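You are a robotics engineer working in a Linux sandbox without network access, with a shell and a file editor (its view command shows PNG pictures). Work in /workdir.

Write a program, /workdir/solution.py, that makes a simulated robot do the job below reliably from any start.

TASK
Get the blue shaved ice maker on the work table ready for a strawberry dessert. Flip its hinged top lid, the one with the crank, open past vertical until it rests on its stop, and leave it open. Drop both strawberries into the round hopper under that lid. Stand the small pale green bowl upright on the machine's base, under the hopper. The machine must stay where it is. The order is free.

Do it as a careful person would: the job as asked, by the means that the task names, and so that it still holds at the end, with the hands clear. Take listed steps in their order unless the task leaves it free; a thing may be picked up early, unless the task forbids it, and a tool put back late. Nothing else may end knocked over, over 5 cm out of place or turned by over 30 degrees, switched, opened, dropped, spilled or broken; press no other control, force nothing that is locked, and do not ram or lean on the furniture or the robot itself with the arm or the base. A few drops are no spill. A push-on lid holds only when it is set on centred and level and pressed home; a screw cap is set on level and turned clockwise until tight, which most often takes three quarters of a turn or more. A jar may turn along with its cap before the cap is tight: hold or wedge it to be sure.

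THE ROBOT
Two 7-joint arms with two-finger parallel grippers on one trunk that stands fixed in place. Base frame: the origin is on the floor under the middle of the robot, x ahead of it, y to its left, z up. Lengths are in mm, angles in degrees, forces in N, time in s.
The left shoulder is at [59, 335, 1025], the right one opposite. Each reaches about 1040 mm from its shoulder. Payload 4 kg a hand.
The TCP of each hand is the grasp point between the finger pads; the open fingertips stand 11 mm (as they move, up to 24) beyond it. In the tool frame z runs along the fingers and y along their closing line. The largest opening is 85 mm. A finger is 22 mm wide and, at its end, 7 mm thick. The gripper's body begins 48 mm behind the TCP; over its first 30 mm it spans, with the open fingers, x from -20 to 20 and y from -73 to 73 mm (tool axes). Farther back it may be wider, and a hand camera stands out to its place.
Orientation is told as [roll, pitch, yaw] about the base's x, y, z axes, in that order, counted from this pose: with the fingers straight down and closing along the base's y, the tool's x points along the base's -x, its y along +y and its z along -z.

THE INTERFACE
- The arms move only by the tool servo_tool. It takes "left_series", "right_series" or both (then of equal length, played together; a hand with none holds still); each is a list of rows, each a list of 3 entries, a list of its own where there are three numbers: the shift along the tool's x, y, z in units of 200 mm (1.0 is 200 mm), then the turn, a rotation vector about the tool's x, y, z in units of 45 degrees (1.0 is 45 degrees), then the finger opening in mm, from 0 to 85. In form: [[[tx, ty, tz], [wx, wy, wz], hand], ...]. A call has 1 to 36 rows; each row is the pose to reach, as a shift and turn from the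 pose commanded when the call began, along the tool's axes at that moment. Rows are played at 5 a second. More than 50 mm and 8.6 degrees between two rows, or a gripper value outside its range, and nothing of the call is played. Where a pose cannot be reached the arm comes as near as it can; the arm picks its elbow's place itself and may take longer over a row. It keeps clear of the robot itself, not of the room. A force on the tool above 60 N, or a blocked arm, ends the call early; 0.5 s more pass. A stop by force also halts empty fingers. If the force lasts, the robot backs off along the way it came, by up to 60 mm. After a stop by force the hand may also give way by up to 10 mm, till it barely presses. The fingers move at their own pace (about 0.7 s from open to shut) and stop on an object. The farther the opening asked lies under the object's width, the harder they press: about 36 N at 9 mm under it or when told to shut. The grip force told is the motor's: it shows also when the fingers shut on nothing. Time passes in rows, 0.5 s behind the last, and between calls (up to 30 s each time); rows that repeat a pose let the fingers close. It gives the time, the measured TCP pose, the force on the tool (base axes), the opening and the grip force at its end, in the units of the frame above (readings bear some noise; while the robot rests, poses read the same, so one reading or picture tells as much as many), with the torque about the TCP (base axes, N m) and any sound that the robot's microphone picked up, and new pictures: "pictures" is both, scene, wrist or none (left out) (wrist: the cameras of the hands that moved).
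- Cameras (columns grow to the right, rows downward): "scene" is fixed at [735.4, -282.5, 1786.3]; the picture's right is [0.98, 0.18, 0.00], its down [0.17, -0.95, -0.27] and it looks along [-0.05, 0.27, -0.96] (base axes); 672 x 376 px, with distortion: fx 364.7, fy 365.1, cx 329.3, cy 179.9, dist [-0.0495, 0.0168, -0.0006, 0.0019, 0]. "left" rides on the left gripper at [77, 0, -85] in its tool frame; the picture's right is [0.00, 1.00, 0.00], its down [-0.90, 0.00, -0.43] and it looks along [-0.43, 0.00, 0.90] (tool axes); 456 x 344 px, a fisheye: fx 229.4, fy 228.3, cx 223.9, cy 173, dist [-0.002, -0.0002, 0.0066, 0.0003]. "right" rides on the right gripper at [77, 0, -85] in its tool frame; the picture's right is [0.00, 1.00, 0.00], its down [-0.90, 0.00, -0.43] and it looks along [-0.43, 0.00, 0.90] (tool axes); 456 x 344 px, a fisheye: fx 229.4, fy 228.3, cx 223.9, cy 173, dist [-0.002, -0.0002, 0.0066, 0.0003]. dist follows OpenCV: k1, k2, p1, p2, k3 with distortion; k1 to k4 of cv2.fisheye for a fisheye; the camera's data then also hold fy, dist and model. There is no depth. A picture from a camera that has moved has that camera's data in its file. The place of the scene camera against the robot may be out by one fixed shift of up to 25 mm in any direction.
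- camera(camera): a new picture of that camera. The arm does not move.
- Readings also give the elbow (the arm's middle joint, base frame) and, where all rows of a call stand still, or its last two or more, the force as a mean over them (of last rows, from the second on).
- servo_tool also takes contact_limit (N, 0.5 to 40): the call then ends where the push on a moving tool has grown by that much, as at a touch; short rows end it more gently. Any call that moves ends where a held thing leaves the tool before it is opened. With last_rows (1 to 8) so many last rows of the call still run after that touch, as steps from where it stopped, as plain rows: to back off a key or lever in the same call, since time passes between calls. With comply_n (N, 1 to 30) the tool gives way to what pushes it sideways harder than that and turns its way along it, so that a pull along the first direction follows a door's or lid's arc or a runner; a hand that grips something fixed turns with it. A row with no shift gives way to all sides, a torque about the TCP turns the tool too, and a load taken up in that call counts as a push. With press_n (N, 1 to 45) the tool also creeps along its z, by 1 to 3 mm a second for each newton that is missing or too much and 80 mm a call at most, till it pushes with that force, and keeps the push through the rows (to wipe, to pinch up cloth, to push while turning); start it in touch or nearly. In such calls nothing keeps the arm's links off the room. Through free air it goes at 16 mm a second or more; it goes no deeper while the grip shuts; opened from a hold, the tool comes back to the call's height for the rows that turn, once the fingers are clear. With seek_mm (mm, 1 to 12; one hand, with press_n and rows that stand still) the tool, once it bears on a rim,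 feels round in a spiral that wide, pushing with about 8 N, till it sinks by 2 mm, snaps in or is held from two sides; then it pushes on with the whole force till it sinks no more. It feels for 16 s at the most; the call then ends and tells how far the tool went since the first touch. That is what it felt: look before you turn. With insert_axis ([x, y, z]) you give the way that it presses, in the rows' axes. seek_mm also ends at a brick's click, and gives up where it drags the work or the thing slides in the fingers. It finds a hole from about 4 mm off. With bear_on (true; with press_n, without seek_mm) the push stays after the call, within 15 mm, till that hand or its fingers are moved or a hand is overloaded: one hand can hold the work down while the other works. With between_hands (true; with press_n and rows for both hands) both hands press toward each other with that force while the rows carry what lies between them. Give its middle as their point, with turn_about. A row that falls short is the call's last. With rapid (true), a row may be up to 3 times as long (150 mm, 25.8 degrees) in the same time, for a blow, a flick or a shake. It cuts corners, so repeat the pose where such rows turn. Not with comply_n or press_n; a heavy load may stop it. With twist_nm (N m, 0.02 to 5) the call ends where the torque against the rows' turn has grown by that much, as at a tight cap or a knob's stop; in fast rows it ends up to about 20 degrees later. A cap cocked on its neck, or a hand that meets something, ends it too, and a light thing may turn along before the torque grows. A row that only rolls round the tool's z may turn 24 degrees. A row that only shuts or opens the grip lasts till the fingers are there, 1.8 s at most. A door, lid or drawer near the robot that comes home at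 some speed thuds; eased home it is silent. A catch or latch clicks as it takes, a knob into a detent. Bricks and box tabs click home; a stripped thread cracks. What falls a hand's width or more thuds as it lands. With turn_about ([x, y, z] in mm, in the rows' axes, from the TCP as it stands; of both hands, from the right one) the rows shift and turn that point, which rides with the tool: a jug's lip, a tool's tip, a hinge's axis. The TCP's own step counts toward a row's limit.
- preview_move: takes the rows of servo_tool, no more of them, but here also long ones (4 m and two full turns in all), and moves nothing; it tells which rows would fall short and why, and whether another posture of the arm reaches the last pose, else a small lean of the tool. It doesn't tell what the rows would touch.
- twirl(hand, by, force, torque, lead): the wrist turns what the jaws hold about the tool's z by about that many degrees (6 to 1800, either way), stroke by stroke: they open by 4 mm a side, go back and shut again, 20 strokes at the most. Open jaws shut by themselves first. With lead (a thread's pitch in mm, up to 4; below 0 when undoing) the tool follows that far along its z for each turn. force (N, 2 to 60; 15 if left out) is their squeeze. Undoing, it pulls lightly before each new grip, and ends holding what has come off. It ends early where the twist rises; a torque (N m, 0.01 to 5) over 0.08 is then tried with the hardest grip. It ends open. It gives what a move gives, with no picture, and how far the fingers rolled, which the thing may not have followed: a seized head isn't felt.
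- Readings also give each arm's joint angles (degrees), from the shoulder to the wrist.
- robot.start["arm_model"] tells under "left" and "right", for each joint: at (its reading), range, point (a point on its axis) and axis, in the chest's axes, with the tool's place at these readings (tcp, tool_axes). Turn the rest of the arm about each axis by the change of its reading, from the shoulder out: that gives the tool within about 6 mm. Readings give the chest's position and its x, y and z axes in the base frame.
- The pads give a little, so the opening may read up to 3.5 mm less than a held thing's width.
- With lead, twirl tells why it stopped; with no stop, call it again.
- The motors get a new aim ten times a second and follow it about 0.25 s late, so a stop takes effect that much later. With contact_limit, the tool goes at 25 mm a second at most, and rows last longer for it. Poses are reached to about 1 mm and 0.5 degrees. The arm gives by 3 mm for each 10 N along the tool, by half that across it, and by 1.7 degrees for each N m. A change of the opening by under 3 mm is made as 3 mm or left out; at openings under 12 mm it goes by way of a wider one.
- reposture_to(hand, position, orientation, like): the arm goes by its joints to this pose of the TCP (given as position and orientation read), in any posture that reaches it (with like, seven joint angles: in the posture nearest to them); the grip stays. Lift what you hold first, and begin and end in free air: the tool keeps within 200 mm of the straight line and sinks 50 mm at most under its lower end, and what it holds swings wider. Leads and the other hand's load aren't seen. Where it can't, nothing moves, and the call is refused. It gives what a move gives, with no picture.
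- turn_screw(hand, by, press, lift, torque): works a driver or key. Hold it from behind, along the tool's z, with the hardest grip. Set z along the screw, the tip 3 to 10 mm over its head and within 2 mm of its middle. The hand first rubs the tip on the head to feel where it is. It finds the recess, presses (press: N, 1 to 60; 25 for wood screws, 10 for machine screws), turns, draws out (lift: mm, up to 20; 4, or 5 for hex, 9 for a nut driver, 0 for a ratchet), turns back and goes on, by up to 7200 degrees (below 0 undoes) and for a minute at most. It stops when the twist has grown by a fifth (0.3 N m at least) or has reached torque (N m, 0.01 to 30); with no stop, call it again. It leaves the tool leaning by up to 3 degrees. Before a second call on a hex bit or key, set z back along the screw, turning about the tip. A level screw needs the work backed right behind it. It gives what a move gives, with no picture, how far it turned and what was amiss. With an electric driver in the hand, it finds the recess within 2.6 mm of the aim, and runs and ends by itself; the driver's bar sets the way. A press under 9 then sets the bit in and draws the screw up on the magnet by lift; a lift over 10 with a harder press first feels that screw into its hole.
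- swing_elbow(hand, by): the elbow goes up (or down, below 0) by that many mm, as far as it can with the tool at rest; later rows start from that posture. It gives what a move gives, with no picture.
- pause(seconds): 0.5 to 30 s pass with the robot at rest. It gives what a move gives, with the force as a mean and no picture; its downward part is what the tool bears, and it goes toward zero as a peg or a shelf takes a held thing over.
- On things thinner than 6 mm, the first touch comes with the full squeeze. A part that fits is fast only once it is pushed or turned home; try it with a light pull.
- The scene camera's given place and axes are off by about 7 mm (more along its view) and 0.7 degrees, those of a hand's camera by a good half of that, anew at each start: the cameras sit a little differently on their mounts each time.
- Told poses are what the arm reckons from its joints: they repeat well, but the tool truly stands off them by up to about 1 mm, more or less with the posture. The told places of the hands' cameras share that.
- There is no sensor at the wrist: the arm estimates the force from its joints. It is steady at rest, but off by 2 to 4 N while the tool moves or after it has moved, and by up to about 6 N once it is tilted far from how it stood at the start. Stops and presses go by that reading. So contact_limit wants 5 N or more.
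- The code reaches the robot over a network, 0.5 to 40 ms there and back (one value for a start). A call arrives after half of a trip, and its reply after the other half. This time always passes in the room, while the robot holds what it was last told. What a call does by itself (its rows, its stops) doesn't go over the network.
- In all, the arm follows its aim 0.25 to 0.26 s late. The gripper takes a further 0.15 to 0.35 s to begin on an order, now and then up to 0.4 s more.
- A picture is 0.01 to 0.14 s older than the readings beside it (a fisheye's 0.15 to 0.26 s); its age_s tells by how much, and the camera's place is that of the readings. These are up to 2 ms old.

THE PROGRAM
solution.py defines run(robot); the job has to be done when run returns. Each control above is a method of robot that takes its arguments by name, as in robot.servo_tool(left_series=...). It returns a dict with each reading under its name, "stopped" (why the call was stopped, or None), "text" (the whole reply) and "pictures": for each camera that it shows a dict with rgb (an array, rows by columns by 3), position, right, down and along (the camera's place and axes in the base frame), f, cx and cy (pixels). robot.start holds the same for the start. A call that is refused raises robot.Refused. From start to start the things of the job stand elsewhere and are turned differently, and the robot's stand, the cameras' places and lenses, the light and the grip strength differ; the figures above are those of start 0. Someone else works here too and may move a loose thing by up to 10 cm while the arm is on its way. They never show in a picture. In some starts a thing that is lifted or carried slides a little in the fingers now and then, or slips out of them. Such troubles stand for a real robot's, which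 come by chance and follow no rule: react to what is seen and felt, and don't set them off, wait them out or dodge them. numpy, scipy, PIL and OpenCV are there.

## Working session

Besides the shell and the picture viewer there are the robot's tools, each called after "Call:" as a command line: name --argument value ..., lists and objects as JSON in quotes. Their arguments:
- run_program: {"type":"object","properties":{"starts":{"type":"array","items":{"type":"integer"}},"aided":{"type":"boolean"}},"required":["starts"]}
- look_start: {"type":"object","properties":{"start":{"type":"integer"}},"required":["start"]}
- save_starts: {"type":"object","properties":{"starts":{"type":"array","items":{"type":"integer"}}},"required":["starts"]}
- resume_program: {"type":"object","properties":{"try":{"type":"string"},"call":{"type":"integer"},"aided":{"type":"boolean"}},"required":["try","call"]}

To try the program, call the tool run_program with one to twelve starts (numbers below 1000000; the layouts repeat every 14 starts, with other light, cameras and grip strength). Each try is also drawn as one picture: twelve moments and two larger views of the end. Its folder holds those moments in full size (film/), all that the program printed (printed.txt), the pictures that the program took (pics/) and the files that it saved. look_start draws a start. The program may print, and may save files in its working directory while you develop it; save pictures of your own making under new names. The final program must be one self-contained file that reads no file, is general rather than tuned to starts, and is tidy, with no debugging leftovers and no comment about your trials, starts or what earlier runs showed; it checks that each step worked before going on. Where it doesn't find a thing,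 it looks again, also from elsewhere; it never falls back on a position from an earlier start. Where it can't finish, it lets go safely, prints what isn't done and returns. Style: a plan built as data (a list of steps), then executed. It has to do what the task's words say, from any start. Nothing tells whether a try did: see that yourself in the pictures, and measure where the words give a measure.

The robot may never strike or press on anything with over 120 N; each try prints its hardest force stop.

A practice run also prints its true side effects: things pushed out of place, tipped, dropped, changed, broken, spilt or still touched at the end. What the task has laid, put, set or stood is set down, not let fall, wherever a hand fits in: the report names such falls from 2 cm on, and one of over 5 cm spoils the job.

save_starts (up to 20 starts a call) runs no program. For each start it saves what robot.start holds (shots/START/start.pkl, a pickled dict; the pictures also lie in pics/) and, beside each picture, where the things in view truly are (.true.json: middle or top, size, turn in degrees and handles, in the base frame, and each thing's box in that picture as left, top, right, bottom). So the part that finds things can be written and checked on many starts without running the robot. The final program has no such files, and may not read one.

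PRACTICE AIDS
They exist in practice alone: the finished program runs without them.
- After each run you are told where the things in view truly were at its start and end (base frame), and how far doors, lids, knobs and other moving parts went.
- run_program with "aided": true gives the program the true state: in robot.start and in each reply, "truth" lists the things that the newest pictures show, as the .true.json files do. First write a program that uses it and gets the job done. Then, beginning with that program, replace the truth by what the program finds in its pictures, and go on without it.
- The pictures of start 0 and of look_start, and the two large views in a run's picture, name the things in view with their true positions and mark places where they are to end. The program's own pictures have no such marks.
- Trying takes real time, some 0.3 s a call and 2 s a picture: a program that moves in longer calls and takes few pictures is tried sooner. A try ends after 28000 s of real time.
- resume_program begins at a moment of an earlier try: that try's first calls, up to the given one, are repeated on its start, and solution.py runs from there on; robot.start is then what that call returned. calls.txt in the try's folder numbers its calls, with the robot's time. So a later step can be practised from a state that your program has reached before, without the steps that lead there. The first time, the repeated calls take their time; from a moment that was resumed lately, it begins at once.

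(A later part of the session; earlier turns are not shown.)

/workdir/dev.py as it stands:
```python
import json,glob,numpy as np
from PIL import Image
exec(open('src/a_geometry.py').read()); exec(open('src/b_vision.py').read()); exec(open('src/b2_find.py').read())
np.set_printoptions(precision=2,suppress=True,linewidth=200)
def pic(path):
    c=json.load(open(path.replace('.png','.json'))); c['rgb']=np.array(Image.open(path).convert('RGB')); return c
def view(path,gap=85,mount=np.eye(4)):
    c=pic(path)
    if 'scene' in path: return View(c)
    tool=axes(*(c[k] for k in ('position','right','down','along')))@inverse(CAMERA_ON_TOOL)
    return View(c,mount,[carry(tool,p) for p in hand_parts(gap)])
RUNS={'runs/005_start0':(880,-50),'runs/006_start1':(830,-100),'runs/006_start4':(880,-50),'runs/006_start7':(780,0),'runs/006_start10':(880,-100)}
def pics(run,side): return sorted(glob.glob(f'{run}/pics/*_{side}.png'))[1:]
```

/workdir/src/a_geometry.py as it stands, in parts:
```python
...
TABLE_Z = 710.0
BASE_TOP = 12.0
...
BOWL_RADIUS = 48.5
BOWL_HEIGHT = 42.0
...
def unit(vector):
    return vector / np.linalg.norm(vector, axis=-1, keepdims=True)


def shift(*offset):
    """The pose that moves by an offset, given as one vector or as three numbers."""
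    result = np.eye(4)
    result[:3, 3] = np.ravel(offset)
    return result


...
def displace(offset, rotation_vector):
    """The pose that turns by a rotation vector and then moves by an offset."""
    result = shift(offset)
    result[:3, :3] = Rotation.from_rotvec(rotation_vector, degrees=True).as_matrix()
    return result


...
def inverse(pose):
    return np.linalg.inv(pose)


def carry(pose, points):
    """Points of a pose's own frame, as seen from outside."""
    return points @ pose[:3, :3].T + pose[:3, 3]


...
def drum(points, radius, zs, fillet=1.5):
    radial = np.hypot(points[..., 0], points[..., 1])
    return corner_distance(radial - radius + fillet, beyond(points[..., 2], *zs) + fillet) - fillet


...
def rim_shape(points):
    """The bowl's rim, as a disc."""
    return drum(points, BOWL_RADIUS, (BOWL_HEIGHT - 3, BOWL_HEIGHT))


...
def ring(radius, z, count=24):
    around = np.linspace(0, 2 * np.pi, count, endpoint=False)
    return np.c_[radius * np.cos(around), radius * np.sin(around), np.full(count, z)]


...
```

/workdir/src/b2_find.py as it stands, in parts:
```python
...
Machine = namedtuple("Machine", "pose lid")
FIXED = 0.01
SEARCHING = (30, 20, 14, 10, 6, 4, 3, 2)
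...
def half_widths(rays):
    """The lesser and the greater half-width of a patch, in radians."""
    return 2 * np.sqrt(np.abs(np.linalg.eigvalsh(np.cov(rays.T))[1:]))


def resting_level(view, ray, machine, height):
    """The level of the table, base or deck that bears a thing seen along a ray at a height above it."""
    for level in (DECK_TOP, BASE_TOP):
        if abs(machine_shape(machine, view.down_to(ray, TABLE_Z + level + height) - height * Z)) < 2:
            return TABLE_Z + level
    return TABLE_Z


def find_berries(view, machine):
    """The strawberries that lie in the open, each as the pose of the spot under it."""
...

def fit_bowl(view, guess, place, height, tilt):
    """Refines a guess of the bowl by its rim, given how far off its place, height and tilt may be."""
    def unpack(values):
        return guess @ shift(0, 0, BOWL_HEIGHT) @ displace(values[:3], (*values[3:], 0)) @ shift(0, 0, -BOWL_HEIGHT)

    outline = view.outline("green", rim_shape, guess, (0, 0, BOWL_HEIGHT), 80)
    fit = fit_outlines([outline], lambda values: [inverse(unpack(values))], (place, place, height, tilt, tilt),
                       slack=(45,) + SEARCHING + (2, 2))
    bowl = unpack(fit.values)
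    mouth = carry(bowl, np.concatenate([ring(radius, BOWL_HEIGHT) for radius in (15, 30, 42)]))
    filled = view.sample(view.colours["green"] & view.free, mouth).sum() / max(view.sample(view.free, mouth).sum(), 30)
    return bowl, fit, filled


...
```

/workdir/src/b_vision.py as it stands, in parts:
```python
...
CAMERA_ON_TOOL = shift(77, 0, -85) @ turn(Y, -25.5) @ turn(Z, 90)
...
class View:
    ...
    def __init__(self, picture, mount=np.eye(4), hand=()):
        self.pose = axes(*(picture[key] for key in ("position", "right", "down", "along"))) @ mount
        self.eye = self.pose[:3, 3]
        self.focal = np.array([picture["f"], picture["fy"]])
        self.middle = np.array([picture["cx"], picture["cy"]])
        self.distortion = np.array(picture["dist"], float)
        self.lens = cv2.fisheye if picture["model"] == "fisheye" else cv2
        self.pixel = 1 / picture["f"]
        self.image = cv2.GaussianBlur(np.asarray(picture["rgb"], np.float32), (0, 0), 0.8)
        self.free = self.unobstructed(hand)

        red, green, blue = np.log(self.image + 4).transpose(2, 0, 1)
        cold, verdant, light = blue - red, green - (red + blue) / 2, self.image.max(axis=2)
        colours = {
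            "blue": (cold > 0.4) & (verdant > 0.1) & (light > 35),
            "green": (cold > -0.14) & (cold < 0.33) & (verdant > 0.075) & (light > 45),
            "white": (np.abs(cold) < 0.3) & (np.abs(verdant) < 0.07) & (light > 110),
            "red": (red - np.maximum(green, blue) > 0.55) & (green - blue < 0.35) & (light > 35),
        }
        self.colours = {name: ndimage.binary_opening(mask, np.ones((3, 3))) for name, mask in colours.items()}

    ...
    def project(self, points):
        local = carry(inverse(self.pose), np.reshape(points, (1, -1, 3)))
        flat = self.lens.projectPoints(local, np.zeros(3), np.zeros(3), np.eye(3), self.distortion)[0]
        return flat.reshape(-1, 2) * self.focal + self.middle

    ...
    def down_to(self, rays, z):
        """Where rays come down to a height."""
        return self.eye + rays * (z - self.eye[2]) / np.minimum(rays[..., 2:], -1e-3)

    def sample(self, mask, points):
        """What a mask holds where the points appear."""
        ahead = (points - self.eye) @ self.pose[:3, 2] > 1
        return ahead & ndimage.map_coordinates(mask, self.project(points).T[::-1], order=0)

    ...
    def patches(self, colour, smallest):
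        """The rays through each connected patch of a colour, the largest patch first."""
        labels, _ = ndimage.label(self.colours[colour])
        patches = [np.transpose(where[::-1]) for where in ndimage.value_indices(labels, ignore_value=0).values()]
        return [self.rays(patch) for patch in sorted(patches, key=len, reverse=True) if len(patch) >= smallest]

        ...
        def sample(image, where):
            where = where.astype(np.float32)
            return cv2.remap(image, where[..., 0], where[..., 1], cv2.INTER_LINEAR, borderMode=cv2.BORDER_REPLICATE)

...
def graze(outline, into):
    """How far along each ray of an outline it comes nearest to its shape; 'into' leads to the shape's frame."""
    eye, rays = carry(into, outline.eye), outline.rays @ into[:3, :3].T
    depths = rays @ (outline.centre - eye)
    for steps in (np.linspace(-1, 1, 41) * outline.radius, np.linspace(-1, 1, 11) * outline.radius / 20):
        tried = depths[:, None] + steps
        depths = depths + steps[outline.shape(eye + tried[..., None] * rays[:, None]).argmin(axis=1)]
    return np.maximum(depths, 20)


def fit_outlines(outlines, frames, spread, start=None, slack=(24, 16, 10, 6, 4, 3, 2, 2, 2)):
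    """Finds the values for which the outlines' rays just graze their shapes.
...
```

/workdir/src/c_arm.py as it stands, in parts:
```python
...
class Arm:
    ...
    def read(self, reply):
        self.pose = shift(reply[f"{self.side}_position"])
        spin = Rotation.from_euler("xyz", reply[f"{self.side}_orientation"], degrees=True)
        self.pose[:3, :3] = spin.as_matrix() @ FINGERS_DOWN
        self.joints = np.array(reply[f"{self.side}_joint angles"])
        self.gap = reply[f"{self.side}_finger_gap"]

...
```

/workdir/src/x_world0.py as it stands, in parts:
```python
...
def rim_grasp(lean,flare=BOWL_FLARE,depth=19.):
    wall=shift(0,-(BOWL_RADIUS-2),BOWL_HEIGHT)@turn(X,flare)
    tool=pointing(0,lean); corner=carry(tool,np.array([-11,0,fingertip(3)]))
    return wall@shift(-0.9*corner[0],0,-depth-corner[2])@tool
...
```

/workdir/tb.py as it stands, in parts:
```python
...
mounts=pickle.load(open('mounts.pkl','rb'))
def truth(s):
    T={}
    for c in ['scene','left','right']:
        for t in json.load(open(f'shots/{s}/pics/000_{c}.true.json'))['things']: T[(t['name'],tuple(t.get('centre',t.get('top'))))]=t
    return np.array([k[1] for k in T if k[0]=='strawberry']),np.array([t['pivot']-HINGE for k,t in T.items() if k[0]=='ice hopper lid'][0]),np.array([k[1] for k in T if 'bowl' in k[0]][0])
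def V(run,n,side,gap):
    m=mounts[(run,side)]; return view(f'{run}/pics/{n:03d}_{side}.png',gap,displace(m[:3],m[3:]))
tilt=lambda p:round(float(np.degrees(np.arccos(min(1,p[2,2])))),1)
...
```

```bash
cd /workdir; python - <<'E'
s=open('src/b_vision.py').read()
a=s.index('        red, green, blue = np.log'); b=s.index('        self.colours = {name')
s=s[:a]+'''        r, g, b = self.image.transpose(2, 0, 1) + 4
        cold, verdant, light = np.log(b / r), np.log(g / np.sqrt(r * b)), self.image.max(axis=2)
        colours = {
            "blue": (cold > 0.33) & (verdant > 0.08) & (light > 35),
            "green": (cold > -0.12) & (cold < 0.33) & (verdant > np.maximum(0.075, 0.04 + 0.35 * cold)) & (light > 45),
            "white": (np.abs(cold) < 0.3) & (np.abs(verdant) < 0.07) & (light > 110),
            "red": (r > 1.7 * np.maximum(g, b)) & (g - b < 0.25 * (r - b)) & (light > 25),
        }
'''+s[b:]
open('src/b_vision.py','w').write(s)
s=open('src/b2_find.py').read()
a=s.index('def fit_bowl(')
s=s[:a]+'''def fit_bowl(view, guess, pivot, place, height, tilt):
    """Refines a guess of the bowl by its rim, given how far a point of it may be off and how far it may tilt.

    Returns the bowl's pose and the number of edge points that support it, 0 if the colours speak against it.
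    """
    def unpack(values):
        return guess @ shift(pivot) @ displace(values[:3], (*values[3:], 0)) @ shift(-pivot)

    def greenness(radius):
        points = carry(bowl, ring(radius, BOWL_HEIGHT, 72))
        return view.sample(view.colours["green"] & view.free, points).sum() / max(view.sample(view.free, points).sum(), 24)

    outline = view.outline("green", rim_shape, guess, (0, 0, BOWL_HEIGHT), 75)
    fit = fit_outlines([outline], lambda values: [inverse(unpack(values))], (place, place, height, tilt, tilt),
                       slack=(45,) + SEARCHING + (2, 2))
    bowl = unpack(fit.values)
    return bowl, fit, (greenness(0.5 * BOWL_RADIUS), greenness(0.88 * BOWL_RADIUS), greenness(1.12 * BOWL_RADIUS))


def find_bowls(view, machine):
    """The poses of the green things whose rim is the bowl's, upright or leaning."""
    found = []
    for rays in view.patches("green", 200):
        ray = unit(rays.mean(axis=0))
        middle = view.down_to(ray, min(resting_level(view, ray, machine, BOWL_HEIGHT), TABLE_Z + BASE_TOP) + BOWL_HEIGHT)
        narrow, wide = half_widths(rays) * np.linalg.norm(middle - view.eye)
        if ray[2] < -0.35 and narrow > 14 and 32 < wide < 62:
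            guess, pivot = shift(middle - BOWL_HEIGHT * Z), BOWL_HEIGHT * Z
            found.append((wide, fit_bowl(view, guess, pivot, 20, FIXED, FIXED), fit_bowl(view, guess, pivot, 20, 8, 12)))
    return found
'''
open('src/b2_find.py','w').write(s)
E
cat > t.py <<'E'
from tb import *
exec(open('src/x_world0.py').read().split('def rim_grasp')[1].split('def camera_pose')[0].join(['def rim_grasp','']))
fmt=lambda r,M:f'{(r[0][:3,3]-M).round(1)} t{tilt(r[0])} s{r[1].support} {np.round(r[2],2)} |'
run='runs/006_start1'; B,M,Bo=truth(1); mach=Machine(shift(M),95)
for n,g in ((65,50),(71,50),(101,50),(107,50)):
    print(n,[(b[:3,3]-B[np.linalg.norm(B-b[:3,3],axis=1).argmin()])[:2] for b in find_berries(V(run,n,'left',g),mach)])
for run,ns in (('runs/006_start1',(140,145,153,157,173)),('runs/005_start0',(146,150,158,162,178)),('runs/006_start4',(139,144,152,156,172)),('runs/006_start7',(139,144,153,156,173)),('runs/006_start10',(139,148,157,161,None))):
    s=int(run.split('start')[1]); B,M,Bo=truth(s); mach=Machine(shift(M),95); print(s,'true',Bo-M,[l.split('bowl')[1].strip() for l in open(run+'/printed.txt') if 'side bowl' in l][2:4])
    for k,n in enumerate(ns):
        if n is None: continue
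        v=V(run,n,'right',(30,30,5,5,85)[k])
        if k in (2,3):
            m=mounts[(run,'right')]; tool=v.pose@inverse(displace(m[:3],m[3:]))@inverse(CAMERA_ON_TOOL); g=rim_grasp(35)
            print('  hand',fmt(fit_bowl(v,tool@inverse(g),g[:3,3],4,4,8),np.r_[0,0,0]-(tool@inverse(g))[:3,2]*21))
        else:
            for w,a,b in find_bowls(v,mach): print('  ',n,round(w),fmt(a,M),fmt(b,M))
E
python t.py
```

```text
65 [array([-0.35, -0.04])]
71 [array([ 0.33, -0.45])]
101 [array([ 0.06, -0.65])]
107 [array([ 1.48, -0.57])]
1 true [ -18. -240.   21.] ['[833.0, -251.0, 750.0] 14 -33.0', '[832.0, -121.0, 751.0] 14 -33.0']
   140 47 [ -18.5 -238.    -0. ] t0.0 s234 [0.99 0.96 0.  ] | [ -18.1 -237.7   -0.9] t0.5 s240 [0.99 0.97 0.  ] |
   145 43 [ -19.1 -238.2   -0. ] t0.0 s164 [0.93 1.   0.  ] | [ -14.9 -238.3   -2.6] t10.3 s99 [1.   0.62 0.  ] |
  hand [ 827.7 -254.   755.2] t16.5 s43 [0.86 0.83 0.  ] |
  hand [ 832.3 -114.6  766.6] t24.9 s20 [0.79 0.31 0.18] |
   173 47 [  0.2 -15.   12. ] t0.0 s173 [1.   0.92 0.01] | [ -8.9 -41.   19.1] t13.0 s107 [0.74 0.47 0.01] |
0 true [  40. -270.   21.] ['[884.0, -203.0, 753.0] 16 114.0', '[884.0, -73.0, 753.0] 15 114.0']
   146 46 [  39.3 -269.2   -0. ] t0.0 s230 [1. 1. 0.] | [  39.8 -269.7   -0.3] t1.1 s230 [1. 1. 0.] |
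   150 43 [  39.1 -269.3   -0. ] t0.0 s201 [1. 1. 0.] | [  38.8 -271.1    1.5] t2.4 s223 [1. 1. 0.] |
  hand [ 879.6 -204.5  756.7] t16.6 s48 [0.88 0.86 0.  ] |
  hand [881.3 -73.  757.9] t20.0 s38 [1.   0.51 0.  ] |
   178 49 [  3.6 -18.2  12. ] t0.0 s133 [1.   0.9  0.01] | [ -4.6 -39.1  17.9] t11.7 s87 [0.85 0.56 0.  ] |
4 true [ -36. -260.   21.] ['[883.0, -202.0, 754.0] 15 69.0', '[884.0, -73.0, 755.0] 15 69.0']
   139 47 [ -36.9 -259.9   -0. ] t0.0 s228 [1. 1. 0.] | [ -36.6 -260.8    0. ] t1.2 s229 [1. 1. 0.] |
   144 44 [ -37.4 -260.4   -0. ] t0.0 s177 [0.89 1.   0.  ] | [ -36.6 -260.1   -0.8] t1.1 s174 [0.89 1.   0.  ] |
  hand [ 881.4 -201.6  753.9] t14.0 s73 [0.88 1.   0.  ] |
  hand [882.4 -74.  755.5] t15.0 s74 [0.95 0.89 0.  ] |
   172 47 [ 8.7  7.9 12. ] t0.0 s162 [1.   0.89 0.03] | [  0.8 -19.6  19.5] t11.7 s90 [0.79 0.47 0.01] |
7 true [-109. -275.   21.] ['[783.0, -152.0, 752.0] 15 -34.0', '[783.0, -21.0, 752.0] 15 -32.0']
   139 47 [-109.  -275.6   -0. ] t0.0 s238 [1.   0.98 0.  ] | [-108.8 -276.6    0.2] t1.1 s231 [1.   0.98 0.  ] |
   144 43 [-109.4 -275.4   -0. ] t0.0 s184 [0.85 1.   0.  ] | [-108.7 -275.1   -0.8] t1.0 s193 [0.89 1.   0.  ] |
  hand [ 779.6 -153.3  754.7] t15.4 s54 [0.84 0.95 0.  ] |
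  hand [780.4 -22.2 756.2] t16.7 s31 [1.   0.56 0.  ] |
   173 48 [  2.3 -16.3  12. ] t0.0 s168 [1.   0.92 0.03] | [ -4.4 -35.7  16.9] t9.8 s95 [1.   0.53 0.01] |
10 true [ -43. -436.   21.] ['[880.0, -252.0, 750.0] 16 144.0', '[881.0, -122.0, 751.0] 16 144.0']
   139 48 [ -54.2 -370.6   -0. ] t0.0 s231 [1.   0.97 0.  ] | [ -53.7 -370.4   -0.7] t0.8 s231 [1.   0.99 0.  ] |
   148 43 [ -55.  -372.1   -0. ] t0.0 s184 [0.9 1.  0. ] | [ -52.  -375.3    1.2] t5.9 s82 [1.   0.65 0.  ] |
  hand [ 879.3 -253.5  752.2] t12.2 s149 [0.87 1.   0.  ] |
  hand [ 879.7 -124.1  753.2] t13.8 s173 [1. 1. 0.] |
```

```bash
cd /workdir; cat > t.py <<'E'
from tb import *
exec(open('src/x_world0.py').read().split('def rim_grasp')[1].split('def camera_pose')[0].join(['def rim_grasp','']))
ims=[]
for run,n in (('runs/006_start1',153),('runs/006_start1',157),('runs/005_start0',158),('runs/006_start7',153)):
    v=V(run,n,'right',5); m=mounts[(run,'right')]; tool=v.pose@inverse(displace(m[:3],m[3:]))@inverse(CAMERA_ON_TOOL); g=rim_grasp(35)
    G=tool@inverse(g); b,fit,_=fit_bowl(v,G,g[:3,3],4,4,8); print(fit.values)
    im=pic(f'{run}/pics/{n:03d}_right.png')['rgb']; im=cv2.resize(im,None,fx=3,fy=3,interpolation=cv2.INTER_CUBIC)
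    ol=v.outline('green',rim_shape,G,(0,0,42),75)
    for P,c in ((G,(255,255,0)),(b,(255,0,0))):
        for uv in v.project(carry(P,ring(48.5,41,60))): cv2.circle(im,tuple(np.round(uv*3+1).astype(int).tolist()),1,c,-1)
    for uv in v.project(ol.eye+ol.rays*100): cv2.circle(im,tuple(np.round(uv*3+1).astype(int).tolist()),1,(0,0,255),-1)
    ims.append(im[380:860,270:740])
Image.fromarray(np.concatenate(ims,1)).save('pics/m.png')
E
python t.py
```

```text
[ 0.64 -1.7   0.95  2.29  5.82]
[ 3.8   1.41  0.1  11.75  1.25]
[ 2.28 -1.66  2.59  3.11  4.69]
[ 2.12 -1.47  1.42  1.56  4.92]
```

View /workdir/pics/m.png

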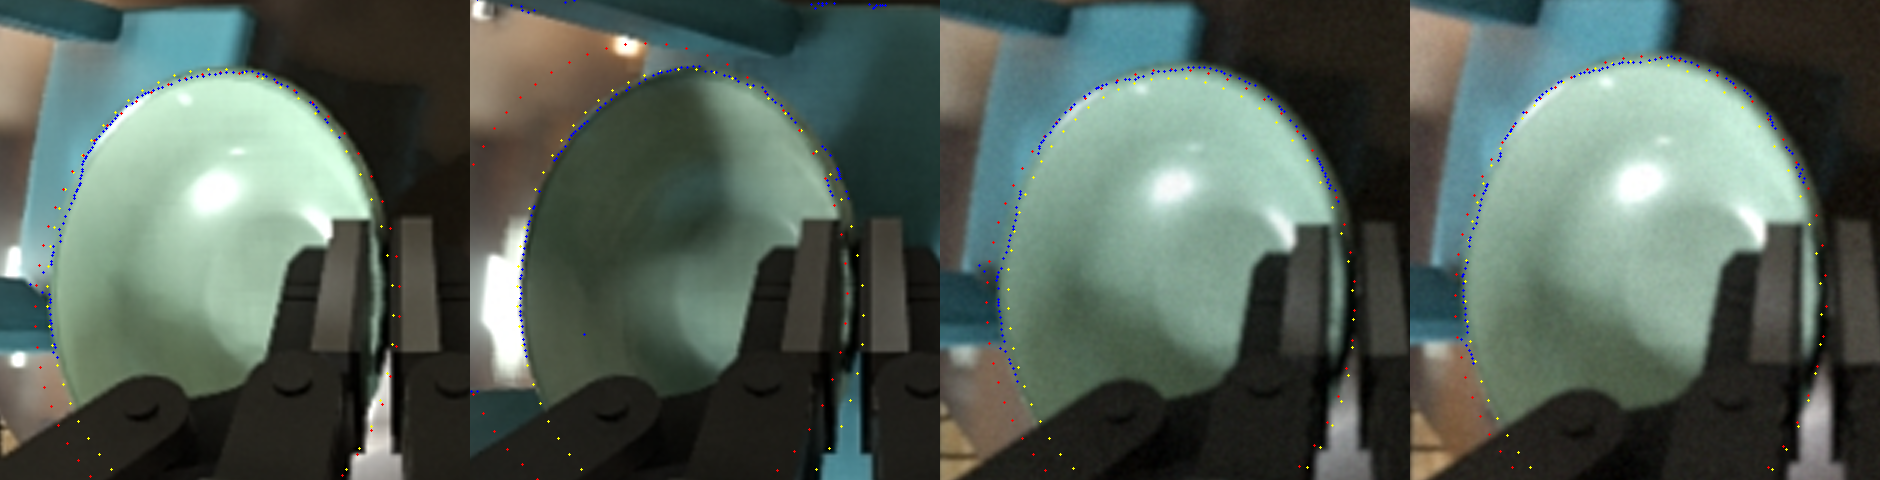

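```bash
cd /workdir; python - <<'E'
s=open('src/a_geometry.py').read()
s=s.replace('''    """The bowl's rim, as a disc."""
    return drum(points, BOWL_RADIUS, (BOWL_HEIGHT - 3, BOWL_HEIGHT))
''','''    """The bowl's rim, as a wire."""
    return np.hypot(np.hypot(points[..., 0], points[..., 1]) - BOWL_RADIUS, points[..., 2] - BOWL_HEIGHT + 1)
''')
open('src/a_geometry.py','w').write(s)
s=open('src/b_vision.py').read()
s=s.replace('''    for steps in (np.linspace(-1, 1, 41) * outline.radius, np.linspace(-1, 1, 11) * outline.radius / 20):
''','''    for count, span in ((41, 1), (11, 0.05), (11, 0.01)):
        steps = np.linspace(-span, span, count) * outline.radius
''')
open('src/b_vision.py','w').write(s)
E
cat > t.py <<'E'
from tb import *
exec(open('src/x_world0.py').read().split('def rim_grasp')[1].split('def camera_pose')[0].join(['def rim_grasp','']))
fmt=lambda r,M:f'{(r[0][:3,3]-M).round(1)} t{tilt(r[0])} s{r[1].support} {np.round(r[2],2)} |'
for run,ns in (('runs/006_start1',(140,145,153,157,173)),('runs/005_start0',(146,150,158,162,178)),('runs/006_start4',(139,144,152,156,172)),('runs/006_start7',(139,144,153,156,173)),('runs/006_start10',(139,148,157,161,None))):
    s=int(run.split('start')[1]); B,M,Bo=truth(s); mach=Machine(shift(M),95); print(s,'true',Bo-M,[l.split('bowl')[1].strip() for l in open(run+'/printed.txt') if 'side bowl' in l][2:4])
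    for k,n in enumerate(ns):
        if n is None: continue
        v=V(run,n,'right',(30,30,5,5,85)[k])
        if k in (2,3):
            m=mounts[(run,'right')]; tool=v.pose@inverse(displace(m[:3],m[3:]))@inverse(CAMERA_ON_TOOL); g=rim_grasp(35)
            print('  hand',fmt(fit_bowl(v,tool@inverse(g),g[:3,3],4,4,8),np.r_[0,0,0]-(tool@inverse(g))[:3,2]*21))
        else:
            for w,a,b in find_bowls(v,mach): print('  ',n,round(w),fmt(a,M),fmt(b,M))
E
python t.py
```

```text
1 true [ -18. -240.   21.] ['[833.0, -251.0, 750.0] 14 -33.0', '[832.0, -121.0, 751.0] 14 -33.0']
   140 47 [ -18.5 -238.3   -0. ] t0.0 s234 [0.97 0.97 0.  ] | [ -17.8 -236.4   -1.9] t0.6 s244 [0.97 0.97 0.  ] |
   145 43 [ -19.2 -238.3   -0. ] t0.0 s172 [0.89 1.   0.  ] | [ -18.6 -239.1    0.4] t2.1 s210 [0.89 1.   0.  ] |
  hand [ 831.1 -254.7  752.4] t13.7 s72 [0.82 0.97 0.  ] |
  hand [ 831.  -126.5  754.2] t12.7 s83 [1. 1. 0.] |
   173 47 [ -0.3 -16.2  12. ] t0.0 s184 [1.   0.97 0.  ] | [-12.7 -38.2  25.1] t3.7 s128 [1.   0.64 0.03] |
0 true [  40. -270.   21.] ['[884.0, -203.0, 753.0] 16 114.0', '[884.0, -73.0, 753.0] 15 114.0']
   146 46 [  39.2 -269.5   -0. ] t0.0 s230 [1. 1. 0.] | [  40.  -268.7   -1.2] t0.9 s230 [1. 1. 0.] |
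   150 43 [  39.1 -269.5   -0. ] t0.0 s201 [1. 1. 0.] | [  38.8 -270.6    1.2] t1.9 s218 [1. 1. 0.] |
  hand [ 882.7 -203.7  753.7] t14.1 s77 [0.9 1.  0. ] |
  hand [883.1 -76.3 753.9] t14.9 s92 [1. 1. 0.] |
   178 49 [  1.8 -18.5  12. ] t0.0 s168 [1.   0.94 0.01] | [ -0.9 -29.1  17.2] t2.2 s129 [1.   0.94 0.01] |
4 true [ -36. -260.   21.] ['[883.0, -202.0, 754.0] 15 69.0', '[884.0, -73.0, 755.0] 15 69.0']
   139 47 [ -37.  -260.2   -0. ] t0.0 s228 [1. 1. 0.] | [ -35.3 -256.9   -3.5] t1.5 s234 [1. 1. 0.] |
   144 44 [ -37.5 -260.4   -0. ] t0.0 s170 [0.86 1.   0.  ] | [ -37.1 -261.6    0.9] t2.1 s212 [0.86 1.   0.  ] |
  hand [ 881.3 -200.7  753.5] t14.6 s76 [0.88 1.   0.  ] |
  hand [882.9 -74.2 755.5] t15.8 s77 [0.94 0.91 0.  ] |
   172 47 [ 8.3  6.6 12. ] t0.0 s161 [1.   0.94 0.  ] | [  3.2 -22.4  26. ] t3.8 s104 [0.96 0.64 0.04] |
7 true [-109. -275.   21.] ['[783.0, -152.0, 752.0] 15 -34.0', '[783.0, -21.0, 752.0] 15 -32.0']
   139 47 [-109.1 -275.9   -0. ] t0.0 s238 [1.   0.98 0.  ] | [-107.6 -272.9   -3.1] t1.4 s246 [1.   0.99 0.  ] |
   144 43 [-109.4 -275.5   -0. ] t0.0 s180 [0.89 1.   0.  ] | [-109.2 -275.4   -0.2] t1.3 s216 [0.86 1.   0.  ] |
  hand [ 781.  -153.5  752.7] t13.7 s76 [0.83 1.   0.  ] |
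  hand [781.2 -23.7 753.6] t13.7 s88 [1. 1. 0.] |
   173 48 [  1.7 -17.6  12. ] t0.0 s177 [1.   0.99 0.03] | [  1.4 -19.1  12.8] t0.5 s173 [1.   0.99 0.03] |
10 true [ -43. -436.   21.] ['[880.0, -252.0, 750.0] 16 144.0', '[881.0, -122.0, 751.0] 16 144.0']
   139 48 [ -54.3 -371.2   -0. ] t0.0 s231 [1.   0.97 0.  ] | [ -53.4 -369.1   -1.6] t0.9 s231 [1.   0.99 0.  ] |
   148 43 [ -55.1 -372.1   -0. ] t0.0 s195 [0.86 1.   0.  ] | [ -55.7 -380.5    7.5] t5.5 s226 [0.83 1.   0.  ] |
  hand [ 879.5 -253.3  752.1] t12.9 s148 [0.87 1.   0.  ] |
  hand [ 880.  -124.8  753.6] t14.3 s172 [1. 1. 0.] |
```

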